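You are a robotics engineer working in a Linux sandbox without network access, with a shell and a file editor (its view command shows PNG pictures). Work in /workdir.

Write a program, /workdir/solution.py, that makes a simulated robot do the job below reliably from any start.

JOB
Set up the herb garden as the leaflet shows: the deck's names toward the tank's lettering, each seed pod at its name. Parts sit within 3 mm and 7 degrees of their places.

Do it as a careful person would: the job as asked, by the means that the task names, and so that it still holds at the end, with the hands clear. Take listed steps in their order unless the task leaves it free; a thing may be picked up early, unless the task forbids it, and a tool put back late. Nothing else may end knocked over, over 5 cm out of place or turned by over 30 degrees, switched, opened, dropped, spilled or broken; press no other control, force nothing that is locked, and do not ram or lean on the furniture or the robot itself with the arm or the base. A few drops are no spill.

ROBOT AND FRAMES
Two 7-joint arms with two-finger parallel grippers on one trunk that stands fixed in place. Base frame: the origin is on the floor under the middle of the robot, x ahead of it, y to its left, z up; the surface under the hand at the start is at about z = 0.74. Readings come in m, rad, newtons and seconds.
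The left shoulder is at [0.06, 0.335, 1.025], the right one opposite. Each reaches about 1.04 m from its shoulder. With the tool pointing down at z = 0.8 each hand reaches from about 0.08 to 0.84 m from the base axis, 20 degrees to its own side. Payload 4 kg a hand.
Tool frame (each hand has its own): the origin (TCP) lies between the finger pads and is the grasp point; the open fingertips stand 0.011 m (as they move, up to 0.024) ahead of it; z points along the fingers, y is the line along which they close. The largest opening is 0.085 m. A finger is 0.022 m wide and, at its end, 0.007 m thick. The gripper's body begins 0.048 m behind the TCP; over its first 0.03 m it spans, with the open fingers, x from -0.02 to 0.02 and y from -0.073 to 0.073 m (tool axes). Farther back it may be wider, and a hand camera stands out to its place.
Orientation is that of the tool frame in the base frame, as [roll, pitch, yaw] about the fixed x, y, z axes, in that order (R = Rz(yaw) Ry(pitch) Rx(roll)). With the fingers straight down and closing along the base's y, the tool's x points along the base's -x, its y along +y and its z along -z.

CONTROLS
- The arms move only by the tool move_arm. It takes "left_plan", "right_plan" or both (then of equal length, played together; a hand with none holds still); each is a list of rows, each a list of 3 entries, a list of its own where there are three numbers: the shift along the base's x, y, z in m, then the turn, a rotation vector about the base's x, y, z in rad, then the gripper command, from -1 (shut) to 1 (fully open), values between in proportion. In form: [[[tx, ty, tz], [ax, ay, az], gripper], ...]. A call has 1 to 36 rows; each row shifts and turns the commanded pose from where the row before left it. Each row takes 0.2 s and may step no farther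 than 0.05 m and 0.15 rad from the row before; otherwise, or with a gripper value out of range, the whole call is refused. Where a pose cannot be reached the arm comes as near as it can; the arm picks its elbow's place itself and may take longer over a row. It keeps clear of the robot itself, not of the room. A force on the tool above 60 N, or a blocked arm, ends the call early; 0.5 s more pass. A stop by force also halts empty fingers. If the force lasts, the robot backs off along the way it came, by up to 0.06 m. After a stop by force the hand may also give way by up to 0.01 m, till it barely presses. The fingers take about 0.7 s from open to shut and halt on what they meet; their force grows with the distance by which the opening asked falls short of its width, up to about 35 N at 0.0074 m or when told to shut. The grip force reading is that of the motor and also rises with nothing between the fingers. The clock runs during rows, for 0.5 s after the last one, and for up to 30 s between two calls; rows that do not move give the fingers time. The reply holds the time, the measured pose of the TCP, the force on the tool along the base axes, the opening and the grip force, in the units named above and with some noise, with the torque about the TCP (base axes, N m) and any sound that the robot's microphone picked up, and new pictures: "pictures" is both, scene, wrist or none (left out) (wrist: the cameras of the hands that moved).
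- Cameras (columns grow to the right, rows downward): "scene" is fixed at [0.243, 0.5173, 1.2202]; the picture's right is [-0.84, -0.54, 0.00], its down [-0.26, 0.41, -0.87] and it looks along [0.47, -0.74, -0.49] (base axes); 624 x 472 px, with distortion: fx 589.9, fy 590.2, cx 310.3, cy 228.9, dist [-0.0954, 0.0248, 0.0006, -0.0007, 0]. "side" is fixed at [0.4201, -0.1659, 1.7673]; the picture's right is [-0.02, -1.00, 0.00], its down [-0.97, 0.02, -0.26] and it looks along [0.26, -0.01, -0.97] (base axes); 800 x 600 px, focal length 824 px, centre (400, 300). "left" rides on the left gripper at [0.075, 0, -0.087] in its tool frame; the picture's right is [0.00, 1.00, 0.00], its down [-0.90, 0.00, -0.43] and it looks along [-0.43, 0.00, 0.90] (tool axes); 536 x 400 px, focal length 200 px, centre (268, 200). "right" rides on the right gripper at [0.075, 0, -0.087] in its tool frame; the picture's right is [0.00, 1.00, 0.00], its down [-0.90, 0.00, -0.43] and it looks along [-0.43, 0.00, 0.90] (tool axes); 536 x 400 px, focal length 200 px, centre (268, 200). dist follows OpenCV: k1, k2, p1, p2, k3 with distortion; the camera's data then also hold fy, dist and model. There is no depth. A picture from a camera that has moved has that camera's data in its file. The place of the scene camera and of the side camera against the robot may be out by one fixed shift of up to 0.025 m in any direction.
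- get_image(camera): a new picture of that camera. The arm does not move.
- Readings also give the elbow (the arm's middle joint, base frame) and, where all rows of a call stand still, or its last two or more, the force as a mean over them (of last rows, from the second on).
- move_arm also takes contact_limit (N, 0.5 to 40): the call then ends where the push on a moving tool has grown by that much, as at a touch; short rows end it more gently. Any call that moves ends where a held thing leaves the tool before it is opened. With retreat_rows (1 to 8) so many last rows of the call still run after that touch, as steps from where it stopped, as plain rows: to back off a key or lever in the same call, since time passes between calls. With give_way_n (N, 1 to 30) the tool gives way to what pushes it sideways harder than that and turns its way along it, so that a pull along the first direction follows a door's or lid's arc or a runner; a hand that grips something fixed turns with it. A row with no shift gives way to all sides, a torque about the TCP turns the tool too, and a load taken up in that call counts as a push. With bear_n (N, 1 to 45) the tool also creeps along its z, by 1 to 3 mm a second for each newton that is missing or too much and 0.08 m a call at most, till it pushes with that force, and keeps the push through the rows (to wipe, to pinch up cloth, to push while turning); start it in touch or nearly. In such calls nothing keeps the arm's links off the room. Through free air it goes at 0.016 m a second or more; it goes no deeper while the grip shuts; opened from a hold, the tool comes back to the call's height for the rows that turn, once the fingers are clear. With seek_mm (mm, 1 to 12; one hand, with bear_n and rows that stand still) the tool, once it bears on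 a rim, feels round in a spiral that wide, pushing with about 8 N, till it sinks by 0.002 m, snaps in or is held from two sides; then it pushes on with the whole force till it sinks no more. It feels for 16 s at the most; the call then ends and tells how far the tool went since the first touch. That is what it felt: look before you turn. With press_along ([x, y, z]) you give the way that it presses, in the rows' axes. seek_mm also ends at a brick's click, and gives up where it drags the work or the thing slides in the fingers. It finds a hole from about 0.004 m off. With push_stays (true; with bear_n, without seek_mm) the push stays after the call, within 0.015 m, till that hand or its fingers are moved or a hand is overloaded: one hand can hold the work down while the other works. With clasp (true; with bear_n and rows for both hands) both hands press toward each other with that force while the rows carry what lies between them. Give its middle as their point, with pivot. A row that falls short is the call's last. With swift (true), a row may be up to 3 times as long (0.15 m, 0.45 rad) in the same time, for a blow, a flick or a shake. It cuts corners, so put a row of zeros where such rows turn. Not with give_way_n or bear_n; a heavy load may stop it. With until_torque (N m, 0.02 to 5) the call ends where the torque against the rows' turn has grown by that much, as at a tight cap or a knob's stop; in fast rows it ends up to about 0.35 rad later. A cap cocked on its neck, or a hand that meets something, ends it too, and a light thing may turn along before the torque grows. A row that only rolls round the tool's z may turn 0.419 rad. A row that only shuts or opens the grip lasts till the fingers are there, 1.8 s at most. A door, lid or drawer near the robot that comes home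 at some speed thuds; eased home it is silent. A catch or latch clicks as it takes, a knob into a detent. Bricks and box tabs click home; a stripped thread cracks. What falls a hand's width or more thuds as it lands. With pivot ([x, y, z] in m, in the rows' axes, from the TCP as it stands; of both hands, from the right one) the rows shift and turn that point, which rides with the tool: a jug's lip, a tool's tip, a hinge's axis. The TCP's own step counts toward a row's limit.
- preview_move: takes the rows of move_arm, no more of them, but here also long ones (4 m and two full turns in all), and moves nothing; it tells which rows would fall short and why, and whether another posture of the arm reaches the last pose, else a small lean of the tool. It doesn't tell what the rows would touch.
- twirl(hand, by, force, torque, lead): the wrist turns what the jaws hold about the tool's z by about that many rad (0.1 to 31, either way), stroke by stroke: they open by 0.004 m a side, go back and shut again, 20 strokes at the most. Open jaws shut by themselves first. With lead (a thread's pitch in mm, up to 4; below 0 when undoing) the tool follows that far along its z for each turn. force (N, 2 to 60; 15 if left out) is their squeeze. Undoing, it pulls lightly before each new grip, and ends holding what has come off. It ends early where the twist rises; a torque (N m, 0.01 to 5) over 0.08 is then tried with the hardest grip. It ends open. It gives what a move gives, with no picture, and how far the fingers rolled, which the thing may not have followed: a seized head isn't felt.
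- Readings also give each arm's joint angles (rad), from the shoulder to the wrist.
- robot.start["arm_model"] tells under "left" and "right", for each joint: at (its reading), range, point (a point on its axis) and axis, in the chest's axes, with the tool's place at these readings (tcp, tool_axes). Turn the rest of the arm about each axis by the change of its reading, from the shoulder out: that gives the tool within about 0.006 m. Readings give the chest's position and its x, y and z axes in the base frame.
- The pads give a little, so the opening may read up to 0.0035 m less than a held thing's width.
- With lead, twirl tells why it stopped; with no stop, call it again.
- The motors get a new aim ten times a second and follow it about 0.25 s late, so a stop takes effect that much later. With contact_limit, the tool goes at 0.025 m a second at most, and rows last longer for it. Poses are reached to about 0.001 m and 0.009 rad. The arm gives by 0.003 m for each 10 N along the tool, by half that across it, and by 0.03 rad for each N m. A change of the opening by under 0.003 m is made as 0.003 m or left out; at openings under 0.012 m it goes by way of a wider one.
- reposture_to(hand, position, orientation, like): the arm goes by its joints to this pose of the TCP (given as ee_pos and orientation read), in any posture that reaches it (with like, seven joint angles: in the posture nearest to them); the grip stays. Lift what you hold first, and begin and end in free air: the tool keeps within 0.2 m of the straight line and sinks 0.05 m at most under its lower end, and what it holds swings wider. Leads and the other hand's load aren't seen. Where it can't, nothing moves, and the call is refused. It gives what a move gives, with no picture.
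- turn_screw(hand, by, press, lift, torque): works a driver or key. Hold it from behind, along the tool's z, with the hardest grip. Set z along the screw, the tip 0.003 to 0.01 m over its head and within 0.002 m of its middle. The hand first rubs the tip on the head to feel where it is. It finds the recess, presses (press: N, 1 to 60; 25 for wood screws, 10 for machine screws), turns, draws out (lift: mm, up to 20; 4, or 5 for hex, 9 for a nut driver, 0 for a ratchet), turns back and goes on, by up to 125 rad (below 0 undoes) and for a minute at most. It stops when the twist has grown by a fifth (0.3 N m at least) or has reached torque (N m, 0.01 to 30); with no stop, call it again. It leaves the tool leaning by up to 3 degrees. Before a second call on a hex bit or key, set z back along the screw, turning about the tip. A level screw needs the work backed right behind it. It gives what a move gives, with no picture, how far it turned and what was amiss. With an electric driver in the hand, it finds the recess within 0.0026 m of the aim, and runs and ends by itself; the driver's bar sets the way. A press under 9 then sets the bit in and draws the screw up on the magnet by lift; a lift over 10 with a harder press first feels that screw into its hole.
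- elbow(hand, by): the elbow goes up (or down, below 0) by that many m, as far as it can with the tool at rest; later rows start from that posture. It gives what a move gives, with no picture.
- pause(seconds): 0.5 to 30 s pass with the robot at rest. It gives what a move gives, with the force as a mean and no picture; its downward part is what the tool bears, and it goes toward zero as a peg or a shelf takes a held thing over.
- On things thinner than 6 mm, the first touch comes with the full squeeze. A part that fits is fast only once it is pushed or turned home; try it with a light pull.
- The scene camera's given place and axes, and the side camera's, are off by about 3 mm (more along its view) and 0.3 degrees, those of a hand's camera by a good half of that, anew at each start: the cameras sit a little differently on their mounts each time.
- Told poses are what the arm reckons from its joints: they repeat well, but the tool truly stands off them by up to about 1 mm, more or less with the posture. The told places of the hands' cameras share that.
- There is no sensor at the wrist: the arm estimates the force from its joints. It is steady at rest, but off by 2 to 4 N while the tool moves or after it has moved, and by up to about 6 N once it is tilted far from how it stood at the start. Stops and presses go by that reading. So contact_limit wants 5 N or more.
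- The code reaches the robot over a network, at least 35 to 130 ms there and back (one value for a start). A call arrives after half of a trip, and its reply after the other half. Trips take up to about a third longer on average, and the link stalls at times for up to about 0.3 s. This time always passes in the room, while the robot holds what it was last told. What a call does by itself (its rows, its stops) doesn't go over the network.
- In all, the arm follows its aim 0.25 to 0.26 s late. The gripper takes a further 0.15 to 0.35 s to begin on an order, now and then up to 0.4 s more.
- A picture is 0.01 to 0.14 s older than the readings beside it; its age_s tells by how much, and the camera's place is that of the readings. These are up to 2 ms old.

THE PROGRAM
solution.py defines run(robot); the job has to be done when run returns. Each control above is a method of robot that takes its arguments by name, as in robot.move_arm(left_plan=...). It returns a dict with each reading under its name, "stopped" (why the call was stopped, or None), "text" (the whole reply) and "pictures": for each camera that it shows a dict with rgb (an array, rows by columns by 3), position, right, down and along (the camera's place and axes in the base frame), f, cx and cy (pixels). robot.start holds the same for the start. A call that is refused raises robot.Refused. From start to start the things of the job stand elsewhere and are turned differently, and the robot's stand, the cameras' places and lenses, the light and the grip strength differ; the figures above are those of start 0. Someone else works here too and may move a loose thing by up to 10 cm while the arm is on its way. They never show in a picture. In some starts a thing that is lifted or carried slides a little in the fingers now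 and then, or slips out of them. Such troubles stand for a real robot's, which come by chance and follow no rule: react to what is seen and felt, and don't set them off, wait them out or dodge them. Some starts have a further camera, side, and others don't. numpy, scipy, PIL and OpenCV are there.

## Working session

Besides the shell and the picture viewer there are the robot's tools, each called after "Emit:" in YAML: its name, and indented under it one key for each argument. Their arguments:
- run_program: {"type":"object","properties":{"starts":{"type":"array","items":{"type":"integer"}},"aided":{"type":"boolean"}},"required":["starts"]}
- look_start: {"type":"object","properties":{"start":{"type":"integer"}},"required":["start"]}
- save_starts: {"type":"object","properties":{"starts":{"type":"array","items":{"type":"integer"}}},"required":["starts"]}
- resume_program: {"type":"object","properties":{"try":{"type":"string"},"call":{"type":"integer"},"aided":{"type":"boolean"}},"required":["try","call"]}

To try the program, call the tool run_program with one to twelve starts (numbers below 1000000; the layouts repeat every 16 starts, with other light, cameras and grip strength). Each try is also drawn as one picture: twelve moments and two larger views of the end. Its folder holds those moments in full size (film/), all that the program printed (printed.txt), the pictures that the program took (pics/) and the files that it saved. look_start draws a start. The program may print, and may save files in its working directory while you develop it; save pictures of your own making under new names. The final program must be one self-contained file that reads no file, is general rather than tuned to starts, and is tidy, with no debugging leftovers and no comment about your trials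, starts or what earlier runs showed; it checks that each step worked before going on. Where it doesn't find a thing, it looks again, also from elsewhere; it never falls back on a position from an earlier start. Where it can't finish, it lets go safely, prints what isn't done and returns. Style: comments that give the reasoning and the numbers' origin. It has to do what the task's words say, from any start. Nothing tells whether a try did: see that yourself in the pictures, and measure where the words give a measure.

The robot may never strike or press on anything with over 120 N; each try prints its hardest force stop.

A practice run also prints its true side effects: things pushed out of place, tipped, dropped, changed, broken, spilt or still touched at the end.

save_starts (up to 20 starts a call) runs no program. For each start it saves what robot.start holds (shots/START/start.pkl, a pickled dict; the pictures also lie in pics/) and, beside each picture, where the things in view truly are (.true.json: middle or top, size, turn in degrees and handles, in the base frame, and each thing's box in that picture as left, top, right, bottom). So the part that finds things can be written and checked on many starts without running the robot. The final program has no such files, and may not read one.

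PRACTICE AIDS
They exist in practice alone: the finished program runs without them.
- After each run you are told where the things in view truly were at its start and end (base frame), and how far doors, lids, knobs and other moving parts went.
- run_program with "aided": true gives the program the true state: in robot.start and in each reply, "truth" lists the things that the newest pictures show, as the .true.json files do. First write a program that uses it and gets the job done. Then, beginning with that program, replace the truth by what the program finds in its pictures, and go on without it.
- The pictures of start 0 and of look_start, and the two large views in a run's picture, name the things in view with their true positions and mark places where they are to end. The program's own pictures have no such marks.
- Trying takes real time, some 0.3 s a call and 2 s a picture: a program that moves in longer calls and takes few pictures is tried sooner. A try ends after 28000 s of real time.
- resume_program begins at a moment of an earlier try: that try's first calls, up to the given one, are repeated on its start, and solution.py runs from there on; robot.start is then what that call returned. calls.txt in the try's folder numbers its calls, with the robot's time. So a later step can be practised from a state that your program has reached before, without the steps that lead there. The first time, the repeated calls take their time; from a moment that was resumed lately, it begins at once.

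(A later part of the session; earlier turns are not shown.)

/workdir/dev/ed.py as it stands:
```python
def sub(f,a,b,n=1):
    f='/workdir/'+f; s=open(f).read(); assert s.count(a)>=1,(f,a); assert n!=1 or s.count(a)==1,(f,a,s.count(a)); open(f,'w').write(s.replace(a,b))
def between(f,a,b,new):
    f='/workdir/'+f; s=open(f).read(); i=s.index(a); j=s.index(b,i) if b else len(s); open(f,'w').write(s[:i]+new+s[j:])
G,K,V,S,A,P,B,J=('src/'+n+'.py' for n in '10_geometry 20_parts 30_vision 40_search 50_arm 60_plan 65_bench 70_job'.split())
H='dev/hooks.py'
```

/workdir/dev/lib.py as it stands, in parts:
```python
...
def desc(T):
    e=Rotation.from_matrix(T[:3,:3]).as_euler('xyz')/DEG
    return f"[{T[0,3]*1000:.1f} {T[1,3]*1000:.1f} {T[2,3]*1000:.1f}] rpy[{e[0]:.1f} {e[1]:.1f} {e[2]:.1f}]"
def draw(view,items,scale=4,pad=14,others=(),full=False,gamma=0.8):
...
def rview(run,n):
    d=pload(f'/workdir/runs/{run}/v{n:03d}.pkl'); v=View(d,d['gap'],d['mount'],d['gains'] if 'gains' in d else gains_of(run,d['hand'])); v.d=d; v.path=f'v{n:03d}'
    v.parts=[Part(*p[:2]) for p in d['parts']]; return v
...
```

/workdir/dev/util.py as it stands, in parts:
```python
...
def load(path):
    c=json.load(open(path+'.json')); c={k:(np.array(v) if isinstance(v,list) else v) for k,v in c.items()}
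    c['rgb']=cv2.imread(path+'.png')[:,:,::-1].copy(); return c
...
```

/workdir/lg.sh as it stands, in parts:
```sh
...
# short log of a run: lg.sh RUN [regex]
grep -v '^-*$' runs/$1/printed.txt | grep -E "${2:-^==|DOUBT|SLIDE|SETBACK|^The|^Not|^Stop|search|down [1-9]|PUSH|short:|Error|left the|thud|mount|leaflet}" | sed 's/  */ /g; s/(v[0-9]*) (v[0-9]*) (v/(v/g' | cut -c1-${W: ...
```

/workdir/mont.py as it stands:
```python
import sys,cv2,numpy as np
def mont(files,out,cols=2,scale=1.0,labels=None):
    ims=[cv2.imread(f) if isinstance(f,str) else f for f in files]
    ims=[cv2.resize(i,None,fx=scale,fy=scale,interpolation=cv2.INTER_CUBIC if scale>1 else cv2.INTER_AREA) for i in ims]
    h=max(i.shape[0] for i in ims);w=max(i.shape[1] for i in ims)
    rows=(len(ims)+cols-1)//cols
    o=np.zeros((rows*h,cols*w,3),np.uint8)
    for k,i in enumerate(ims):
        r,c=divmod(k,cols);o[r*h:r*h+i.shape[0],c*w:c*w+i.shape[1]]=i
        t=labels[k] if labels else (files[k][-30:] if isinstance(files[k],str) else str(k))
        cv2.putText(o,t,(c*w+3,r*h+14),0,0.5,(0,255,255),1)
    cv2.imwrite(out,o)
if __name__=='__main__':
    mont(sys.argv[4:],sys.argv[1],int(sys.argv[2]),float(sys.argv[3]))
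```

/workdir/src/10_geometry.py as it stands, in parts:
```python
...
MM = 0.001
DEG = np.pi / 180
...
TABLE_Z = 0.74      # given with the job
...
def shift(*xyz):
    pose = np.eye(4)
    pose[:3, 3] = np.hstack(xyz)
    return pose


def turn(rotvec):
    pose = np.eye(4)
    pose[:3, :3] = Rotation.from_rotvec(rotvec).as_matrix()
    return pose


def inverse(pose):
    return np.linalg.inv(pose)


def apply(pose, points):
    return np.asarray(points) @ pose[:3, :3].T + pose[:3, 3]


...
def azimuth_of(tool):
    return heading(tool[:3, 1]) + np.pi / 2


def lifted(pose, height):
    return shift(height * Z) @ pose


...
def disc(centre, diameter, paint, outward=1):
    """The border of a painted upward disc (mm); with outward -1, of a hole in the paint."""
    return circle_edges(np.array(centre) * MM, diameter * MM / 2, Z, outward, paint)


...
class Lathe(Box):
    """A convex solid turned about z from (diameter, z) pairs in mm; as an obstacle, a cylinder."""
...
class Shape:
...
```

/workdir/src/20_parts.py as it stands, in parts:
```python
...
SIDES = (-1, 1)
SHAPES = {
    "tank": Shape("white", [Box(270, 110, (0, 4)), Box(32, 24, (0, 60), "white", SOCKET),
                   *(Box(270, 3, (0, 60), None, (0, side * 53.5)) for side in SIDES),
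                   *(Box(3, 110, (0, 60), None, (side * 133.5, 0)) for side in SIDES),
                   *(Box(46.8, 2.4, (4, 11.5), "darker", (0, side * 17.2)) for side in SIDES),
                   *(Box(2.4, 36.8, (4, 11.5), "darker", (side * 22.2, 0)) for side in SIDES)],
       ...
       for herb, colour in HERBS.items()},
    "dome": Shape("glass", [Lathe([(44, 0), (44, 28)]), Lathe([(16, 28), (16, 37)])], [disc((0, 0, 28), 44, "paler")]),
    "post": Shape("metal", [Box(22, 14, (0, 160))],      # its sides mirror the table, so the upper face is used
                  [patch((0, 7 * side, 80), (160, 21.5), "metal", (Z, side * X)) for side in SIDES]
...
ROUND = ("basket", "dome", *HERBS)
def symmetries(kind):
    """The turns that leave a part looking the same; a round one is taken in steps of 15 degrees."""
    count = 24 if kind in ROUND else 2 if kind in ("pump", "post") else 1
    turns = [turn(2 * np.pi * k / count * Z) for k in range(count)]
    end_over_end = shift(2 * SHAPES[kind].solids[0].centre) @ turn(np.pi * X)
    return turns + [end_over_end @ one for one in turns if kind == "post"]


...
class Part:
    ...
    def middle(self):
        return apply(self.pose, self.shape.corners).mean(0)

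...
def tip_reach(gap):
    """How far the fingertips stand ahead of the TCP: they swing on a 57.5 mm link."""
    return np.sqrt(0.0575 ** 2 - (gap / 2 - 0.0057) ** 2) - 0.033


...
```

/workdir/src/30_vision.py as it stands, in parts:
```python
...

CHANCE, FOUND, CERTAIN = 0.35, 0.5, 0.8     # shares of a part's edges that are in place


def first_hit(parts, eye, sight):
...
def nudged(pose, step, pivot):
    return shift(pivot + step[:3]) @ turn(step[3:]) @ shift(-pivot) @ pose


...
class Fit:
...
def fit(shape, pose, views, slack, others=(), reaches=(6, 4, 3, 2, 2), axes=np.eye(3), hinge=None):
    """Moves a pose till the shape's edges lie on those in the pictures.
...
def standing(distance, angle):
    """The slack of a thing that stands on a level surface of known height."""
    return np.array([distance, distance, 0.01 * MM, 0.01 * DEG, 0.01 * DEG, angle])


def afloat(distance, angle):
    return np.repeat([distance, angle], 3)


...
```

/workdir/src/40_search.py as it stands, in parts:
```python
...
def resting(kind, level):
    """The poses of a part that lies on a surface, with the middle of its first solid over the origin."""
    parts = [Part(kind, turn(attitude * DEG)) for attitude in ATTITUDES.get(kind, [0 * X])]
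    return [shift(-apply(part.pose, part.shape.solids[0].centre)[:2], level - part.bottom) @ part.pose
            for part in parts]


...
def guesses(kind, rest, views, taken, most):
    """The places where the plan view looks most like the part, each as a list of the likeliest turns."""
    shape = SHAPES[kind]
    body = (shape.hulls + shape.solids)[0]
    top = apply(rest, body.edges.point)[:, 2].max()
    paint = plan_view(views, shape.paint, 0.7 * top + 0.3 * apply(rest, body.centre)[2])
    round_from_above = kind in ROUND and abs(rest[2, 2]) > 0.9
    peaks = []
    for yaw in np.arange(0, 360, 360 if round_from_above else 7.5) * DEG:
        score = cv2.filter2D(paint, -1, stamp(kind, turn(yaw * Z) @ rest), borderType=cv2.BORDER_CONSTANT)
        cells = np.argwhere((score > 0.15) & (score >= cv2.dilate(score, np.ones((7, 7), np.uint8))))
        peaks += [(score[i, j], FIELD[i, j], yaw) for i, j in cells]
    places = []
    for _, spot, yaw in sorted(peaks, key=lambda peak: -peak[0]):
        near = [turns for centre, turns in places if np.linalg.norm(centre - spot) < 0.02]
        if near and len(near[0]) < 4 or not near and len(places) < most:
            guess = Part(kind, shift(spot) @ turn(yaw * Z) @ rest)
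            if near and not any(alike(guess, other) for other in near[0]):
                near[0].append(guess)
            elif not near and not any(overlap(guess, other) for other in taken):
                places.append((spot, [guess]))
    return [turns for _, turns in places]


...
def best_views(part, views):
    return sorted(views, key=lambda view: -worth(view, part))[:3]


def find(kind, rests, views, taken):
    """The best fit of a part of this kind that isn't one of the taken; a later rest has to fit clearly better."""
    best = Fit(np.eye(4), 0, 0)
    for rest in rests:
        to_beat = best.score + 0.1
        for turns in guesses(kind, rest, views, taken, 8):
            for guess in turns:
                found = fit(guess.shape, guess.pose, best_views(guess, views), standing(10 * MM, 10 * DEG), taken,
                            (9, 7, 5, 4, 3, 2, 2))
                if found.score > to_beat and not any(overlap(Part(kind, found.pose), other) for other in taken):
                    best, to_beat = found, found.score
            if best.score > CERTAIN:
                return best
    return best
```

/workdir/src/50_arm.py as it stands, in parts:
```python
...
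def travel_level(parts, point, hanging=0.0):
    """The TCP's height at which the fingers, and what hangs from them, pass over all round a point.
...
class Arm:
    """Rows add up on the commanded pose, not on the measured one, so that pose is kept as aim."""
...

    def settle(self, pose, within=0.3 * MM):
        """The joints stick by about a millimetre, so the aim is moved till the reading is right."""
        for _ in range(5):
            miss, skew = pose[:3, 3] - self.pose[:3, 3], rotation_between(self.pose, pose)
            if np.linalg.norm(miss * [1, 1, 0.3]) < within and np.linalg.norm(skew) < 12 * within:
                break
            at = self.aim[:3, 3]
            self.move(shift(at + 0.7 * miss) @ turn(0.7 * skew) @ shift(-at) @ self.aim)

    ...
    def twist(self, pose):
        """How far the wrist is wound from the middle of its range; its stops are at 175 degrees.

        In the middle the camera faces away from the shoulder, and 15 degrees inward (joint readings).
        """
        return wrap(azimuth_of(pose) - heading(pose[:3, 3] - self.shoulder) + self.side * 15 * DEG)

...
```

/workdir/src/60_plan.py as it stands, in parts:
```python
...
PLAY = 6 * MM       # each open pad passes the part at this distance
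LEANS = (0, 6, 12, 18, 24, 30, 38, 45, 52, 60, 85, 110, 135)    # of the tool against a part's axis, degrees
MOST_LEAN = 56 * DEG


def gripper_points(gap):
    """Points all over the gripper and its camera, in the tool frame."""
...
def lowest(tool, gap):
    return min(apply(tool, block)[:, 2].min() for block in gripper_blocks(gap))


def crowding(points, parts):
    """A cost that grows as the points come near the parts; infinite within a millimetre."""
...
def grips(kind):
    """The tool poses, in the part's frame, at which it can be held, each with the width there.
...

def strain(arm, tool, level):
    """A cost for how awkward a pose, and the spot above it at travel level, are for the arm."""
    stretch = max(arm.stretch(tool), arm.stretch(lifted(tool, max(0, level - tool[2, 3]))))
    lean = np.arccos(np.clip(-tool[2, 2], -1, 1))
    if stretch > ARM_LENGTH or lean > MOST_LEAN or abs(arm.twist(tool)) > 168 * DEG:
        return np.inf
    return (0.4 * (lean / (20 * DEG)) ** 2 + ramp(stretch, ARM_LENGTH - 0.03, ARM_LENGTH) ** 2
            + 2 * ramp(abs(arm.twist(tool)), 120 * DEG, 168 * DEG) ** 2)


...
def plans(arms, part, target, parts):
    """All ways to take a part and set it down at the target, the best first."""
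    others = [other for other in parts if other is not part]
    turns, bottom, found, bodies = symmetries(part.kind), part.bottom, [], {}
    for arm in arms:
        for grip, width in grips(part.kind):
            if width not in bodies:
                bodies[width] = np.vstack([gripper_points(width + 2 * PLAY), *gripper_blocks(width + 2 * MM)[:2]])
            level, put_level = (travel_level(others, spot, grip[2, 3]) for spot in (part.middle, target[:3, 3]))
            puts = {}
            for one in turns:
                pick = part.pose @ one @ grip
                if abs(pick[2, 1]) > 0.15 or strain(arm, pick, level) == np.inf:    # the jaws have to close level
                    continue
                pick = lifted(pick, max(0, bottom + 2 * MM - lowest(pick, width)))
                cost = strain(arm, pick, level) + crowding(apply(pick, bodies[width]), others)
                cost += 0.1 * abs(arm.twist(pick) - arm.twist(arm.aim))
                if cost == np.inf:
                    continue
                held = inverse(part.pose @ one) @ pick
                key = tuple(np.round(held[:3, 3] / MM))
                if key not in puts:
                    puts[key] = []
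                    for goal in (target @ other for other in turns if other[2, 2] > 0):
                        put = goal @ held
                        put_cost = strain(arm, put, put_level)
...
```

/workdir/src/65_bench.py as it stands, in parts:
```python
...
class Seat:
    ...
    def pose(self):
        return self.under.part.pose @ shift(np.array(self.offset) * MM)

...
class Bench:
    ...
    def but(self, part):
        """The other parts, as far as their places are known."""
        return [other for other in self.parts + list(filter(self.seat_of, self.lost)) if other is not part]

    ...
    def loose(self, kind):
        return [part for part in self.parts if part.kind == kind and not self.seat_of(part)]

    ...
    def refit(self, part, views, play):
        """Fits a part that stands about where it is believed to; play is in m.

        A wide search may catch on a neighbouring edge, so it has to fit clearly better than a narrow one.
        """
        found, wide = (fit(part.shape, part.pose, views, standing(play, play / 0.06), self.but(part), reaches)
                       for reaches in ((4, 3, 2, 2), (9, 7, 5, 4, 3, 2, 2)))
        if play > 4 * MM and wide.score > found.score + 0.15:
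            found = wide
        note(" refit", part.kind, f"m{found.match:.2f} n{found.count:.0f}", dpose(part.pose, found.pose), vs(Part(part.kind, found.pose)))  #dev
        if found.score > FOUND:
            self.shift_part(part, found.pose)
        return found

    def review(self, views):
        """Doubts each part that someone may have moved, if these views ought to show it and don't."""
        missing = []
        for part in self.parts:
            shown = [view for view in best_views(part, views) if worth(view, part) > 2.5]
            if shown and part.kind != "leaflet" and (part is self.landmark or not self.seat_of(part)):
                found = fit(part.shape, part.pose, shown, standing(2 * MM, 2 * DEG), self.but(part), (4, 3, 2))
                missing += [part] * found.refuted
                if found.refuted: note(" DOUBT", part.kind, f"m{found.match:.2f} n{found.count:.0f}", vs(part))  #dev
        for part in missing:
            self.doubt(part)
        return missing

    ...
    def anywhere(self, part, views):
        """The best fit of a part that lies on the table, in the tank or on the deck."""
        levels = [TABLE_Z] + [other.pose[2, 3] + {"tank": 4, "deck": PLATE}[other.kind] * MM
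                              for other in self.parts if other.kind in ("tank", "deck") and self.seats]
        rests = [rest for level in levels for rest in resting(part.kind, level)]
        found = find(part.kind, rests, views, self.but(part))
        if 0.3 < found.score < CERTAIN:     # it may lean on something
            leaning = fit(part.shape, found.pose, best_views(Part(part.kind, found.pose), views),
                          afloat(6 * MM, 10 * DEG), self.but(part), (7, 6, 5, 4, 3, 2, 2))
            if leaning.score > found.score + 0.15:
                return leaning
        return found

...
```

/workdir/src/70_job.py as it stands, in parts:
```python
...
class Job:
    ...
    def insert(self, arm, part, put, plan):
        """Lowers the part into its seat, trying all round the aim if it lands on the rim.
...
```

```bash
cd /workdir && for s in 1 3 0 2; do echo "#### $s"; grep -v '^-*$' runs/016_start$s/printed.txt | sed -n '/^==/,$p' | grep -E 'DROP|DOUBT|^The|^Not|^Stop|DETOUR|short:|Error|left the|thud|search|options [0-9]$|would|down [2-9]' | sed 's/  */ /g; s/(v[0-9]*) (v[0-9]*) (v/(v/g' | cut -c1-150 | head -64; done
```

```text
#### 1
DROP pump h 57 tilt 19
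The pump: dropped by hook.
 (v018) search pump m0.28 n74 <[6.2 2. 4.5] yaw 103.0/-79 tilt 0.0/119 z 0.734>
 (v021) search pump m0.27 n74 <[5.6 1.8 4.5] yaw 103.0/-79 tilt 0.0/119 z 0.734>
 (v024) (v027) (v028) (v029) search pump m0.45 n52 <[ 0.8 -4.2 1.8] yaw 7.4/-79 tilt 90.0/119 z 0.734>
 (v032) (v035) (v036) (v037) search pump m0.47 n75 <[3.6 0.1 4.5] yaw 100.6/-79 tilt 0.0/119 z 0.734>
There is no way to take the pump to its place.
Not found: pump
Not in place: pump, deck, basket, basket, basket, basket, basil, dill, chive, thyme, dome, dome, dome, dome, post, hood
#### 3
DROP pump h 27 tilt 29
The pump: dropped by hook.
 (v018) search pump m0.80 n75 <[ 0.5 0.2 -0.5] yaw 80.2/-100 tilt 0.0/0 z 0.74>
DROP deck h 47 tilt 0
The deck: dropped by hook.
 (v029) search deck m1.00 n387 <[-0.2 0.1 0.5] yaw -85.0/-85 tilt 0.0/0 z 0.74>
DROP basket h 42 tilt 16
The basket: dropped by hook.
 (v040) search basket m0.95 n66 <[0.4 0.9 0.4] yaw 59.8/-121 tilt 78.0/78 z 0.734>
 options 0
DROP basket h 48 tilt 12
The basket: dropped by hook.
 (v045) search basket m0.94 n66 <[ 0.4 -0. 0.4] yaw 20.0/-83 tilt 78.0/78 z 0.734>
 options 0
 options 0
 options 0
 options 0
 options 0
 options 0
 options 1
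== basket DETOUR left cost 2.3 az 330 lean 32 tw 2 st 0.621 -> az 270 lean 32 tw -66 st 0.518 392.6
 (v062) search basket m0.93 n65 <[ 0.3 -0.6 0.4] yaw 1.3/-179 tilt 78.0/80 z 0.735>
 options 0
 options 0
There is no way to take the basket to its place.
Not in place: basket, basil, dill, chive, thyme, dome, dome, dome, dome, post, hood
#### 0
DROP pump h 25 tilt 30
The pump: dropped by hook.
 (v018) search pump m0.92 n75 <[-0.1 -0.1 -0.5] yaw 102.0/-78 tilt 0.0/0 z 0.74>
DROP deck h 50 tilt 0
The deck: dropped by hook.
 (v029) search deck m0.98 n388 <[-0.6 0.2 0.5] yaw -88.5/-89 tilt 0.0/0 z 0.74>
DROP basket h 57 tilt -24
The basket: dropped by hook.
 (v052) search basket m0.90 n65 <[0.1 0.1 0.4] yaw 171.1/-77 tilt 78.0/78 z 0.734>
DROP dill h 58 tilt 22
The dill: dropped by hook.
 (v075) search dill m0.93 n64 <[-0.5 0.7 -0.1] yaw 0.0/-80 tilt 0.0/0 z 0.74>
DROP dome h 33 tilt -20
The dome: dropped by hook.
 (v098) search dome m0.98 n49 <[-0.7 0.9 0.5] yaw 0.0/-103 tilt 180.0/180 z 0.74>
 options 0
The dome: it isn't between the fingers.
 (v103) search dome m1.00 n27 <[-0.1 0.9 0.5] yaw 0.0/-86 tilt 0.0/0 z 0.74>
 options 0
DROP dome h 46 tilt -13
The dome: dropped by hook.
 (v108) search dome m1.00 n51 <[0.3 0.8 0.5] yaw 0.0/154 tilt 180.0/180 z 0.74>
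 options 0
 options 0
DROP dome h 34 tilt 19
 ! right 826.7 stopped in row 4 (right hand): the held thing left the tool; the commanded pose is now the measured one []
The dome: it left the fingers.
 (v113) search dome m1.00 n36 <[-0.2 0.5 0.5] yaw -0.0/-104 tilt 0.0/0 z 0.74>
 options 0
 options 0
 options 0
 options 0
DROP dome h 31 tilt 11
The dome: dropped by hook.
 (v124) search dome m0.83 n46 <[0. 1.5 0.5] yaw -0.0/33 tilt 180.0/180 z 0.74>
 options 0
 options 0
 options 0
 options 8
== dome DETOUR right cost 4.5 az 15 lean 45 tw 4 st 0.659 -> az 90 lean -45 tw 80 st 0.542 930.2
 (v129) search dome m0.46 n36 <[ 0.1 0.6 -3.5] yaw 0.0/0 tilt 0.0/90 z 0.732>
 (v132) search dome m0.45 n36 <[-0.1 0.3 -3.5] yaw 0.0/0 tilt 0.0/90 z 0.732>
 (v135) (v138) (v139) (v140) search dome m0.78 n59 <[-0.2 0.4 -0.1] yaw 0.1/0 tilt 90.0/90 z 0.732>
 options 0
 options 0
 options 0
 options 0
== dome DETOUR right cost 4.2 az 60 lean 45 tw 61 st 0.647 -> az 90 lean -45 tw 80 st 0.542 1108.3
 (v151) search dome m0.46 n36 <[-0.4 0.8 -3.5] yaw 0.0/179 tilt 0.0/90 z 0.738>
 (v154) search dome m0.43 n36 <[-0.7 0.9 -3.5] yaw 0.0/179 tilt 0.0/90 z 0.738>
 (v157) (v160) (v161) (v162) search dome m0.80 n58 <[-0.5 0.5 -0.1] yaw -0.5/179 tilt 90.0/90 z 0.738>
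 options 0
 options 0
 options 4
== dome DETOUR right cost 8.3 az 90 lean 45 tw 74 st 0.637 -> az 150 lean -45 tw 132 st 0.348 1280.4
 (v173) search dome m0.68 n68 <[ 0.4 0.7 -0.1] yaw 60.0/60 tilt 90.0/90 z 0.734>
 options 0
== dome DETOUR right cost 1.1 az 150 lean -20 tw 133 st 0.430 -> az 90 lean -20 tw 80 st 0.516 1341.7
 (v178) search dome m0.51 n36 <[-0.6 4.4 0.5] yaw -0.0/0 tilt 0.0/90 z 0.734>
The dome: the jaws didn't close on it as they should.
 (v183) search dome m0.45 n36 <[-0.8 0.1 -3.5] yaw 0.0/1 tilt 0.0/90 z 0.734>
 (v186) search dome m0.47 n36 <[-0.6 1.1 -3.5] yaw 0.0/1 tilt 0.0/90 z 0.734>
 (v189) (v192) (v193) (v194) search dome m0.41 n31 <[ 0.3 1.4 -3.5] yaw 0.0/1 tilt 0.0/90 z 0.734>
 (v197) (v200) (v201) (v202) search dome m0.65 n67 <[-1. 0.8 -0.1] yaw 1.3/1 tilt 90.0/90 z 0.734>
#### 2
DROP deck h 44 tilt 0
The deck: dropped by hook.
 (v024) search deck m0.99 n391 <[ 0.9 -0.9 0.5] yaw -93.4/-94 tilt 0.0/0 z 0.74>
DROP basket h 39 tilt 21
The basket: dropped by hook.
 (v047) search basket m0.96 n62 <[ 0.2 -0.2 0.4] yaw 137.7/-50 tilt 78.0/78 z 0.728>
 options 0
 options 0
 options 8
== basket DETOUR left cost 0.7 az 48 lean 7 tw 72 st 0.670 -> az 270 lean 7 tw -65 st 0.516 392.5
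 ! left 407.1 stopped in row 4 (left hand): the held thing left the tool; the commanded pose is now the measured one []
The basket: it left the fingers.
 (v058) search basket m0.96 n72 <[0.2 0.2 0.1] yaw 0.0/-73 tilt 0.0/0 z 0.74>
 ! left 445.3 stopped in row 6 (left hand): the held thing left the tool; the commanded pose is now the measured one []
The basket: it left the fingers.
 (v063) search basket m0.96 n66 <[0.3 0.1 0.4] yaw 57.9/-87 tilt 78.0/78 z 0.731>
 options 0
 options 4
== basket DETOUR left cost 0.9 az 328 lean 7 tw -6 st 0.685 -> az 270 lean 7 tw -65 st 0.516 464.0
 (v068) search basket m0.96 n66 <[ 0.8 -0.1 0.4] yaw 2.3/-156 tilt 78.0/78 z 0.729>
DROP basil h 40 tilt -23
The basil: dropped by hook.
 (v079) search basil m0.94 n75 <[ 0.7 -0.9 -0.1] yaw 0.0/-67 tilt 0.0/0 z 0.74>
DROP dill h 33 tilt -17
The dill: dropped by hook.
 (v090) search dill m0.90 n70 <[ 1.2 -1.2 -0.1] yaw 0.0/-84 tilt 0.0/0 z 0.74>
DROP chive h 25 tilt -15
The chive: dropped by hook.
 (v101) search chive m0.95 n72 <[ 1.2 -0.9 -0.1] yaw -0.0/-75 tilt 0.0/0 z 0.74>
DROP dome h 40 tilt -21
The dome: dropped by hook.
 (v124) search dome m1.00 n36 <[ 1. -0.9 0.5] yaw 0.0/-117 tilt 0.0/0 z 0.74>
DROP dome h 38 tilt 24
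The dome: dropped by hook.
 (v135) search dome m0.96 n54 <[ 0.5 -0.5 0.5] yaw 0.0/41 tilt 180.0/180 z 0.74>
 options 0
DROP dome h 54 tilt -14
The dome: dropped by hook.
 (v140) search dome m0.74 n53 <[ 8.5 -6.3 -0.1] yaw 54.6/55 tilt 90.0/90 z 0.731>
 options 0
 options 0
== dome DETOUR right cost 4.5 az 45 lean 45 tw 33 st 0.484 -> az 90 lean -45 tw 80 st 0.543 1057.8
 (v145) search dome m0.45 n36 <[ 1.9 0.1 -3.5] yaw -0.0/-180 tilt 0.0/90 z 0.738>
 (v148) search dome m0.45 n36 <[ 1.8 -0.1 -3.5] yaw -0.0/-180 tilt 0.0/90 z 0.738>
 (v151) (v154) (v155) (v156) DOUBT dome m0.22 n70 <[ 5.5 -3.3 -0.1] yaw 54.6/53 tilt 90.0/90 z 0.731>
 search dome m0.79 n57 <[ 1.2 -1. -0.1] yaw 0.6/-180 tilt 90.0/90 z 0.738>
 search dome m0.68 n65 <[ 0.9 -0.6 -0.1] yaw -127.8/53 tilt 90.0/90 z 0.731>
 options 6
DROP post h 35 tilt 0
The post: dropped by hook.
 (v173) search post m0.88 n94 <[ 0.2 -0.8 -0. ] yaw 3.5/4 tilt 90.0/90 z 0.74>
 options 6
 (v182) search post m0.81 n75 seated <[-0.8 -1.2 -1.5] yaw -88.4/-88 tilt 1.1/0 z 0.765>
 (v191) search hood m0.90 n476 seated [752.5 -121.9 902.0 | 3.0 0.1 -87.5]
The garden is set up.
```

```bash
cd /workdir && cat > /tmp/d2.py <<'E'
import sys; sys.path.insert(0,'/workdir/dev')
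from lib import *
os.chdir('/workdir')
ims=[]
for run,ns in (('016_start0',(127,128,129)),('016_start0',(176,177,178)),('016_start2',(138,139,140))):
    V=[rview(run,n) for n in ns]
    taken=V[-1].parts
    T=[t for t in V[-1].d['truth'] if 'dome' in t['name'] and t['tilt']==90]
    t=T[0]; print(run,[(t['centre'],t['tilt'],t['yaw']) for t in T])
    rest=resting('dome',TABLE_Z)[1]
    for turns in guesses('dome',rest,V,taken,8):
        if np.linalg.norm(turns[0].middle-t['centre'])>0.04: continue
        for g in turns:
            f=fit(g.shape,g.pose,best_views(g,V),standing(10*MM,10*DEG),taken,(9,7,5,4,3,2,2))
            print('  ',(g.middle-t['centre'])*1000,desc(g.pose)[-12:],'->',(Part('dome',f.pose).middle-t['centre'])*1000,desc(f.pose)[-12:],round(f.match,2),round(f.count))
        print()
    p=Part('dome',turn(t['yaw']*DEG*Z)@rest); p.pose=shift((t['centre']-p.middle)[:2],0)@p.pose
    f=fit(p.shape,p.pose,V,standing(2*MM,2*DEG),taken,(3,2,2)); print('truth fit',round(f.match,2),f.count)
    ims+=[draw(v,[(p.shape,f.pose)],5) for v in V]
mont(ims,'v/m.png',5,1.0,[str(i) for i in range(9)])
E
python /tmp/d2.py
```

```text
016_start0 [([0.57, -0.384, 0.762], 90, 0.0)]
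   [ 2.5407  8.5407 -0.0837]  -0.0 135.0] -> [ 7.3472  8.7572 -0.0837]  -0.0 140.9] 0.33 69
   [-4.5407 -1.5407 -0.0837] 0 0.0 -45.0] -> [-5.5144 -2.8746 -0.0837]  -0.0 -50.7] 0.43 70
   [-4.5407  8.5407 -0.0837]  0.0 -135.0] -> [-7.3466  9.7712 -0.0837] -0.0 -133.0] 0.32 69
   [ 5.5407 -1.5407 -0.0837] .0 0.0 45.0] -> [ 7.1169 -3.4701 -0.0837] .0 0.0 35.8] 0.4 69

truth fit 0.59 69.33333333333333
016_start0 [([0.574, -0.387, 0.762], 90, 0.0)]
   [ 4.5407  5.5407 -0.0837]  -0.0 135.0] -> [ 6.2749 10.0652 -0.0837]  -0.0 138.9] 0.27 69
   [-5.5407  5.5407 -0.0837]  0.0 -135.0] -> [-7.4199  8.2431 -0.0837]  0.0 -123.0] 0.36 69
   [-5.5407 -1.5407 -0.0837] 0 0.0 -45.0] -> [-5.9275 -3.4058 -0.0838]  -0.0 -54.7] 0.44 69
   [ 4.5407 -1.5407 -0.0837] .0 0.0 45.0] -> [ 7.0924 -2.265  -0.0837] 0 -0.0 56.2] 0.38 70

truth fit 0.4 69.0
016_start2 [([0.704, -0.405, 0.762], 90, 55.0)]
   [ 3.5407  2.5407 -0.0837]  -0.0 135.0] -> [ 9.2655  2.2258 -0.0837]  -0.0 134.9] 0.35 57
   [-6.5407 -7.5407 -0.0837] 0 0.0 -45.0] -> [-4.6692 -9.1369 -0.0837] 0 0.0 -53.1] 0.38 64
   [-0.6059  4.9348 -0.0837]  -0.0 165.0] -> [ 4.9754  7.2508 -0.0837] 0 0.0 169.8] 0.42 58
   [ 3.5407 -7.5407 -0.0837] .0 0.0 45.0] -> [12.3423 -9.0088 -0.0839] .0 0.0 54.6] 0.74 53

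truth fit 0.24 53.0
```

View /workdir/v/m.png

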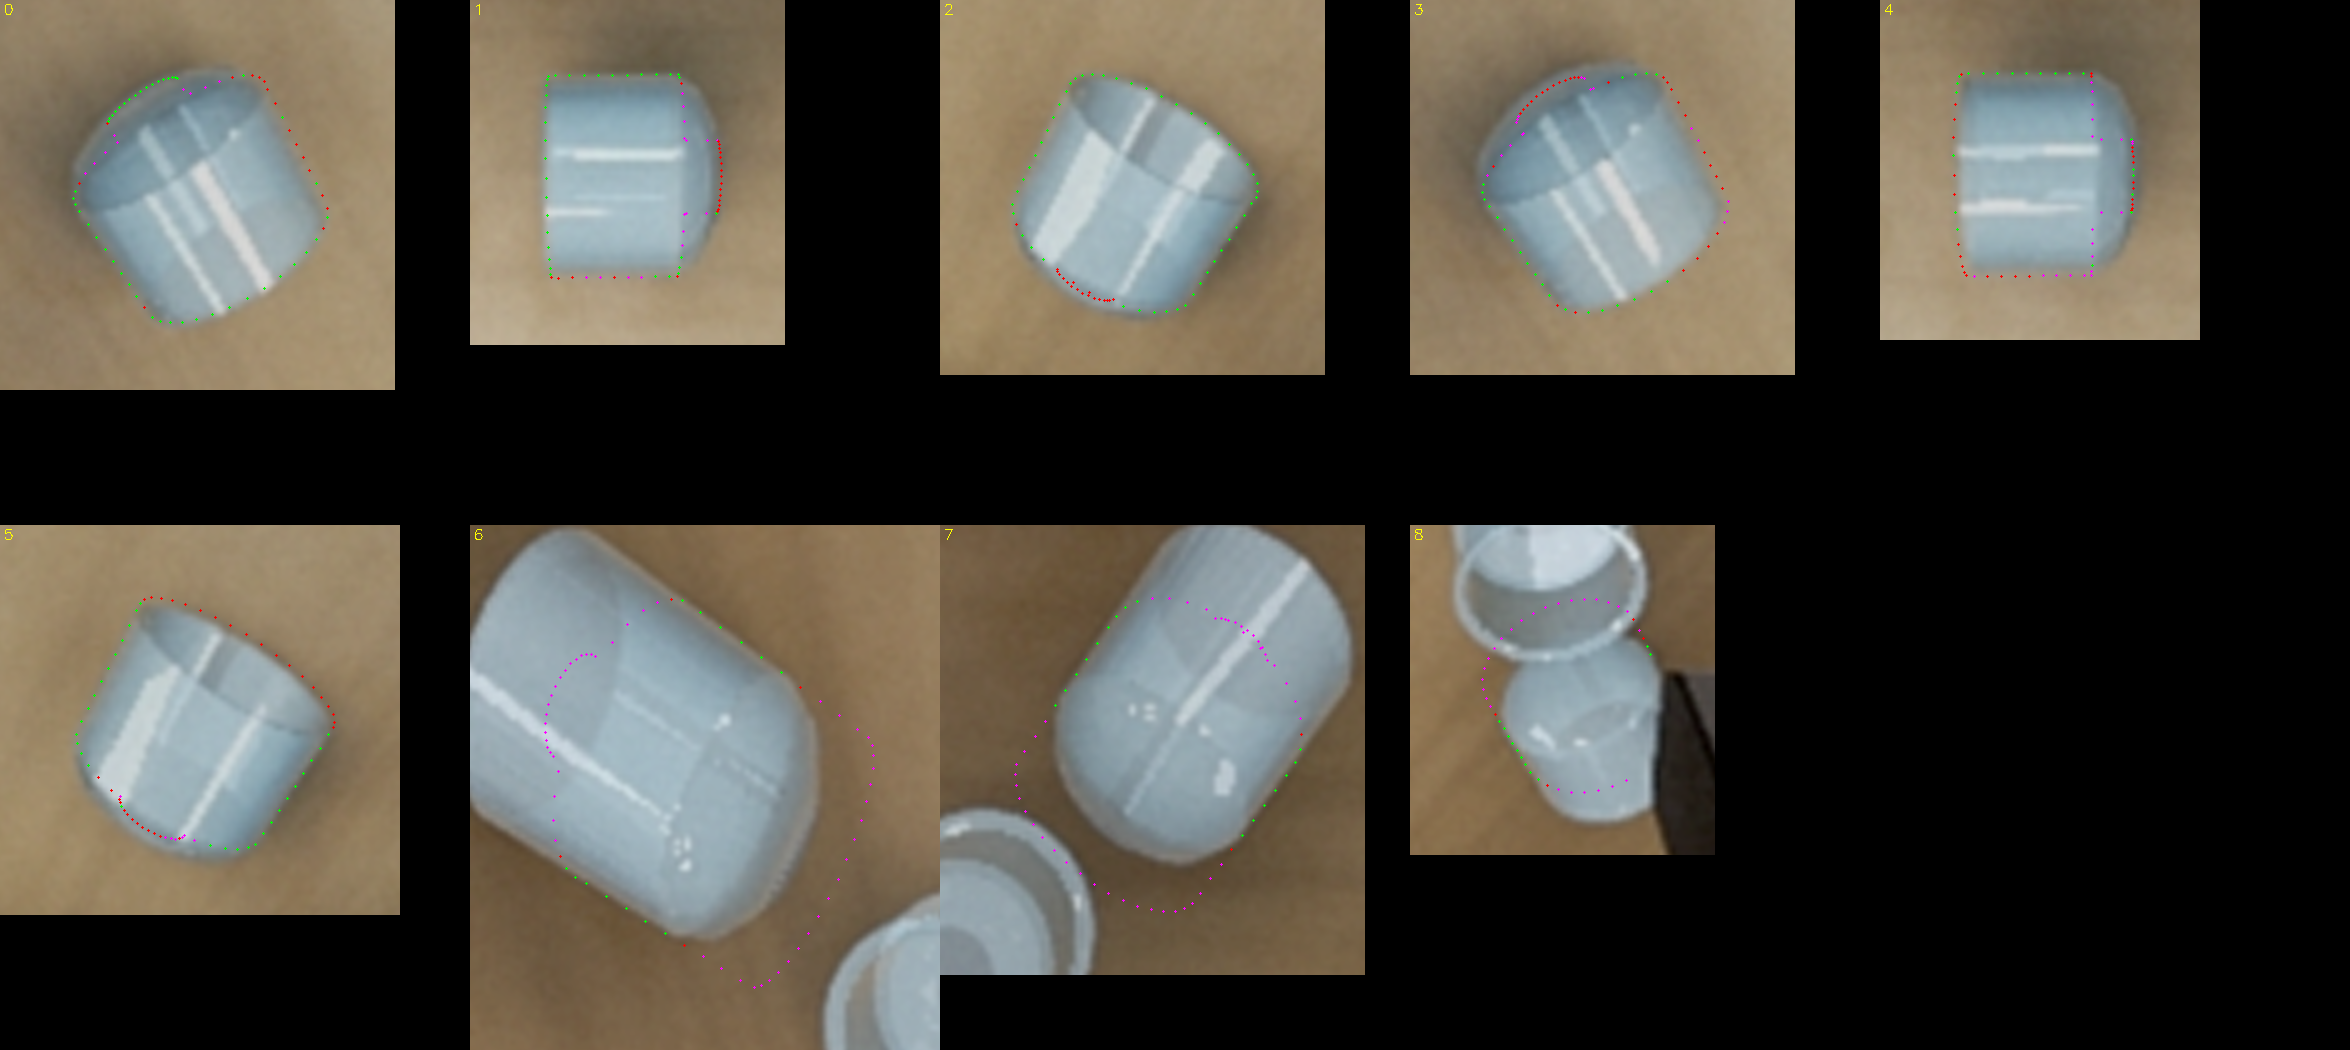

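```bash
cd /workdir && python - <<'E'
import sys; sys.path.insert(0,'dev')
from ed import *
sub(K,'''    "dome": Shape("glass", [Lathe([(44, 0), (44, 28)]), Lathe([(16, 28), (16, 37)])], [disc((0, 0, 28), 44, "paler")]),
''','''    "dome": Shape("glass", [Lathe([(43.4, 0), (43.4, 28)]), Lathe([(12, 28), (12, 36.3)])],
                  [disc((0, 0, 28), 44, "paler")], [Lathe([(43.4, 0), (43.4, 28), (40, 31.3), (31, 34), (17, 36)])]),
''')
sub(S,'''    peaks = []
''','''    peaks, most_turns = [], 16 if kind in ROUND else 4      # a fallen round part's footprint tells little
''')
sub(S,'len(near[0]) < 4','len(near[0]) < most_turns')
E
python /tmp/d2.py | awk 'NF' | grep -E "016|truth|0\.[6-9][0-9]* [0-9]+$|1.0 [0-9]+$"
cat > /tmp/d3.py <<'E'
import sys; sys.path.insert(0,'/workdir/dev')
from lib import *
os.chdir('/workdir')
class R: pass
def arms(start):
    r=R(); r.start=pickle.load(open(f'/workdir/shots/{start}/start.pkl','rb')); return Arm(r,'right'),Arm(r,'left')
if __name__=='__main__':
    A=arms(3); v=rview('016_start3',63); parts=v.parts
    for p in parts:
        if p.kind in('basket','leaflet','tank'): print(p.kind,desc(p.pose),p.middle)
    b=min((p for p in parts if p.kind=='basket'),key=lambda p:np.linalg.norm(p.middle-[0.776,0.02,0.756]))
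    others=[p for p in parts if p is not b]
    for arm in A:
      for grip,width in grips('basket'):
        body=gripper_points(width+2*PLAY)
        for one in symmetries('basket'):
            pick=b.pose@one@grip
            if abs(pick[2,1])>0.3: continue
            s=strain(arm,pick,travel_level(others,b.middle,grip[2,3]))
            if s<np.inf: print(arm.name,'az %.0f lean %.0f roll %.0f'%(azimuth_of(pick)/DEG,np.arcsin(pick[2,0])/DEG,np.arcsin(pick[2,1])/DEG),round(s,1),[(o.kind,round(crowding(apply(pick,body),[o]),1)) for o in others if crowding(apply(pick,body),[o])>0.1])
E
python /tmp/d3.py
```

```text
016_start0 [([0.57, -0.384, 0.762], 90, 0.0)]
   [-4.4729 -3.3842 -0.3826] 0 0.0 -22.5] -> [ 0.1395 -4.0496 -0.3824] 0 -0.0 -0.6] 0.88 102
   [ 2.4729 -3.3842 -0.3826] .0 0.0 22.5] -> [ 0.1881 -4.0547 -0.3824] .0 0.0 -0.1] 0.88 102
   [-1.     -4.075  -0.3826] 0.0 0.0 0.0] -> [ 0.1637 -4.0475 -0.3824] .0 0.0 -0.3] 0.88 102
truth fit 0.87 102.33333333333333
016_start0 [([0.574, -0.387, 0.762], 90, 0.0)]
   [-5.4729 -3.3842 -0.3826] 0 0.0 -22.5] -> [-0.1917 -4.3977 -0.3824] .0 -0.0 0.4] 0.84 106
   [-2.     -4.075  -0.3826] 0.0 0.0 0.0] -> [-0.1629 -4.4077 -0.3824] .0 -0.0 0.6] 0.85 106
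   [ 1.4729 -3.3842 -0.3826] .0 0.0 22.5] -> [-0.145  -4.4078 -0.3824] 0.0 0.0 0.8] 0.85 106
truth fit 0.85 106.0
016_start2 [([0.704, -0.405, 0.762], 90, 55.0)]
   [ 3.4729 -9.3842 -0.3826] .0 0.0 22.5] -> [10.9802 -8.0874 -0.3826] .0 0.0 54.8] 0.76 85
   [ 3.417  -7.417  -0.3826] .0 0.0 45.0] -> [11.02   -8.0543 -0.3826] .0 0.0 55.1] 0.76 85
   [-3.417   2.417  -0.3826]  0.0 -135.0] -> [-2.5597  1.3812 -0.3825] -0.0 -124.8] 0.93 85
   [ 5.3842 -4.4729 -0.3826] .0 0.0 67.5] -> [11.0465 -8.0226 -0.3826] 0 -0.0 55.4] 0.76 85
   [-5.3842 -0.5271 -0.3826]  0.0 -112.5] -> [-2.5781  1.3721 -0.3825]  0.0 -124.7] 0.94 85
   [-9.075  -1.     -0.3826] 0 0.0 -90.0] -> [-2.5982  1.362  -0.3825]  0.0 -124.5] 0.94 85
   [ 9.075  -1.     -0.3826] .0 0.0 90.0] -> [11.066  -7.9685 -0.3826] 0 -0.0 55.7] 0.74 85
truth fit 0.38 84.66666666666667
tank [707.8 -162.5 740.0] rpy[-0.0 -0.0 -92.7] [ 0.7147 -0.1628  0.7583]
basket [715.8 -122.5 776.0] rpy[0.0 0.0 72.0] [ 0.7158 -0.1225  0.7995]
basket [719.1 -65.2 776.0] rpy[-0.0 0.0 41.8] [ 0.7191 -0.0652  0.7995]
leaflet [854.2 -212.7 744.5] rpy[-29.0 -0.0 -79.5] [ 0.9015 -0.2039  0.8313]
basket [770.0 37.6 752.4] rpy[78.0 0.0 20.0] [0.7779 0.0159 0.7573]
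basket [567.9 281.1 752.4] rpy[0.0 -78.0 91.3] [0.5684 0.2581 0.7573]
left az 110 lean -32 roll -0 1.9 [('tank', np.float64(0.4)), ('leaflet', np.float64(inf))]
left az 113 lean -31 roll 15 2.2 [('tank', np.float64(0.6)), ('leaflet', np.float64(1.5))]
left az -70 lean 32 roll 0 1.2 [('tank', np.float64(0.4)), ('leaflet', np.float64(inf))]
left az -67 lean 31 roll -15 1.2 [('tank', np.float64(0.6)), ('leaflet', np.float64(1.5))]
```

```bash
cd /workdir && python - <<'E'
import sys; sys.path.insert(0,'dev')
from ed import *
open('/workdir/'+S,'a').write('''

def find_leaning(kind, views, taken):
    """The best fit of a part that leans on something: each way of lying flat is tilted and let loose."""
    fits = [Fit(np.eye(4), 0, 0)]
    for rest in resting(kind, TABLE_Z):
        flat = find(kind, [rest], views, taken)
        part = Part(kind, flat.pose)
        axes = (flat.pose @ inverse(rest))[:3, :3]
        for tilt in (0 * X, X, -X, Y, -Y) if flat.score > CHANCE / 2 else ():
            guess = nudged(flat.pose, np.hstack([0 * Z, 25 * DEG * axes @ tilt]), part.middle)
            fits.append(fit(part.shape, guess, best_views(part, views), afloat(6 * MM, 12 * DEG), taken, WIDE))
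    return max(fits, key=lambda found: found.score)
''')
between(B,'''        if 0.3 < found.score < CERTAIN:''','''    def settle(''','''        if found.score < CERTAIN:
            leaning = find_leaning(part.kind, views, self.but(part))
            if leaning.score > max(found.score, FOUND) + 0.15:      # a fit so free finds more by chance
                return leaning
        return found

''')
sub(V,'''CHANCE, FOUND, CERTAIN = 0.35, 0.5, 0.8     # shares of a part's edges that are in place
''','''CHANCE, FOUND, CERTAIN = 0.35, 0.5, 0.8     # shares of a part's edges that are in place
NARROW, WIDE = (4, 3, 2, 2), (9, 7, 5, 4, 3, 2, 2)      # how far the rounds of a fit look for an edge, pixels
''')
sub(S,'''standing(10 * MM, 10 * DEG), taken,
                            (9, 7, 5, 4, 3, 2, 2))''','''standing(10 * MM, 10 * DEG), taken, WIDE)''')
sub(B,'((4, 3, 2, 2), (9, 7, 5, 4, 3, 2, 2))','(NARROW, WIDE)')
sub(B,'self.but(part), (4, 3, 2))','self.but(part), NARROW)')
sub(P,'52, 60, 85, 110, 135)','52, 60, 72, 85, 98, 110, 122, 135)')
sub(P,'''def strain(''','''def clear_of_ground(tool, width, part):
    """A grip, drawn back along the pads till the fingers clear what the part lies on.

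    Jaws that close aslant must still reach past the part's middle; else there is no such grip.
    """
    slant = tool[2, 1]
    up = Z - slant * tool[:3, 1]
    lack = part.bottom + 2 * MM - min(lowest(tool, width), lowest(tool, width + 2 * PLAY))
    tool = shift(up * max(0, lack) / up[2]) @ tool
    tips = apply(tool, [(side * 11 * MM, 0, tip_reach(width)) for side in SIDES])
    return tool if abs(slant) < 0.15 or tips[:, 2].min() < part.middle[2] - MM else None


def strain(''')
sub(P,'''                if abs(pick[2, 1]) > 0.15 or strain(arm, pick, level) == np.inf:    # the jaws have to close level
                    continue
                pick = lifted(pick, max(0, bottom + 2 * MM - lowest(pick, width)))
                cost = strain(arm, pick, level) + crowding(apply(pick, bodies[width]), others)
                cost += 0.1 * abs(arm.twist(pick) - arm.twist(arm.aim))
''','''                usable = abs(pick[2, 1]) < MOST_SLANT and strain(arm, pick, level) < np.inf
                pick = clear_of_ground(pick, width, part) if usable else None
                if pick is None:
                    continue
                cost = strain(arm, pick, level) + crowding(apply(pick, bodies[width]), others)
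                cost += 8 * pick[2, 1] ** 2 + 0.1 * abs(arm.twist(pick) - arm.twist(arm.aim))
''')
sub(P,'turns, bottom, found, bodies = symmetries(part.kind), part.bottom, [], {}','turns, found, bodies = symmetries(part.kind), [], {}')
sub(P,'''MOST_LEAN = 56 * DEG
''','''MOST_LEAN = 56 * DEG
MOST_SLANT = 0.55   # the sine of the angle by which the jaws may close off the level
''')
E
cat > /tmp/d4.py <<'E'
import sys,time; sys.path.insert(0,'/workdir/dev')
from lib import *
os.chdir('/workdir')
ims=[]
for run,ns,kind in (('016_start1',(16,17,18),'pump'),('016_start1',(19,20,21),'pump'),('015_start1',(16,17,18),'pump'),('015_start1',(19,20,21),'pump')):
    V=[rview(run,n) for n in ns]; taken=V[-1].parts
    t=[t for t in V[-1].d['truth'] if kind in t['name']][0]
    t0=time.time(); f=find(kind,resting(kind,TABLE_Z),V,taken); t1=time.time(); g=find_leaning(kind,V,taken)
    print(t['centre'],t['tilt'],t['yaw'],'|',desc(f.pose),round(f.score,2),'|',desc(g.pose),round(np.arccos(g.pose[2,2])/DEG),round(g.score,2),round(t1-t0,1),round(time.time()-t1,1))
    if ns[0]==16: ims+=[draw(v,[(SHAPES[kind],g.pose)],5,pad=20) for v in V]
mont(ims,'v/m.png',6,1.0,[str(i) for i in range(9)])
E
python /tmp/d4.py
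```

```text
[0.55, 0.081, 0.758] 119 -79.0 | [556.2 83.0 740.0] rpy[-0.0 -0.0 103.0] 0.28 | [553.5 81.3 780.7] rpy[175.0 3.5 -76.1] 174 0.5 7.6 9.1
[0.55, 0.081, 0.758] 119 -79.0 | [555.6 82.8 740.0] rpy[-0.0 -0.0 103.0] 0.27 | [552.6 80.9 781.0] rpy[177.2 4.0 -76.1] 175 0.5 6.1 7.7
[0.524, 0.082, 0.761] 141 94.0 | [525.8 67.3 778.7] rpy[-180.0 39.0 -85.8] 0.99 | [525.8 67.0 777.9] rpy[-179.4 40.6 -85.5] 139 0.99 6.9 8.4
[0.524, 0.082, 0.761] 141 94.0 | [525.7 67.4 778.7] rpy[180.0 39.0 -85.8] 0.94 | [525.9 66.8 778.6] rpy[179.3 41.0 -86.2] 139 0.94 6.6 7.4
```

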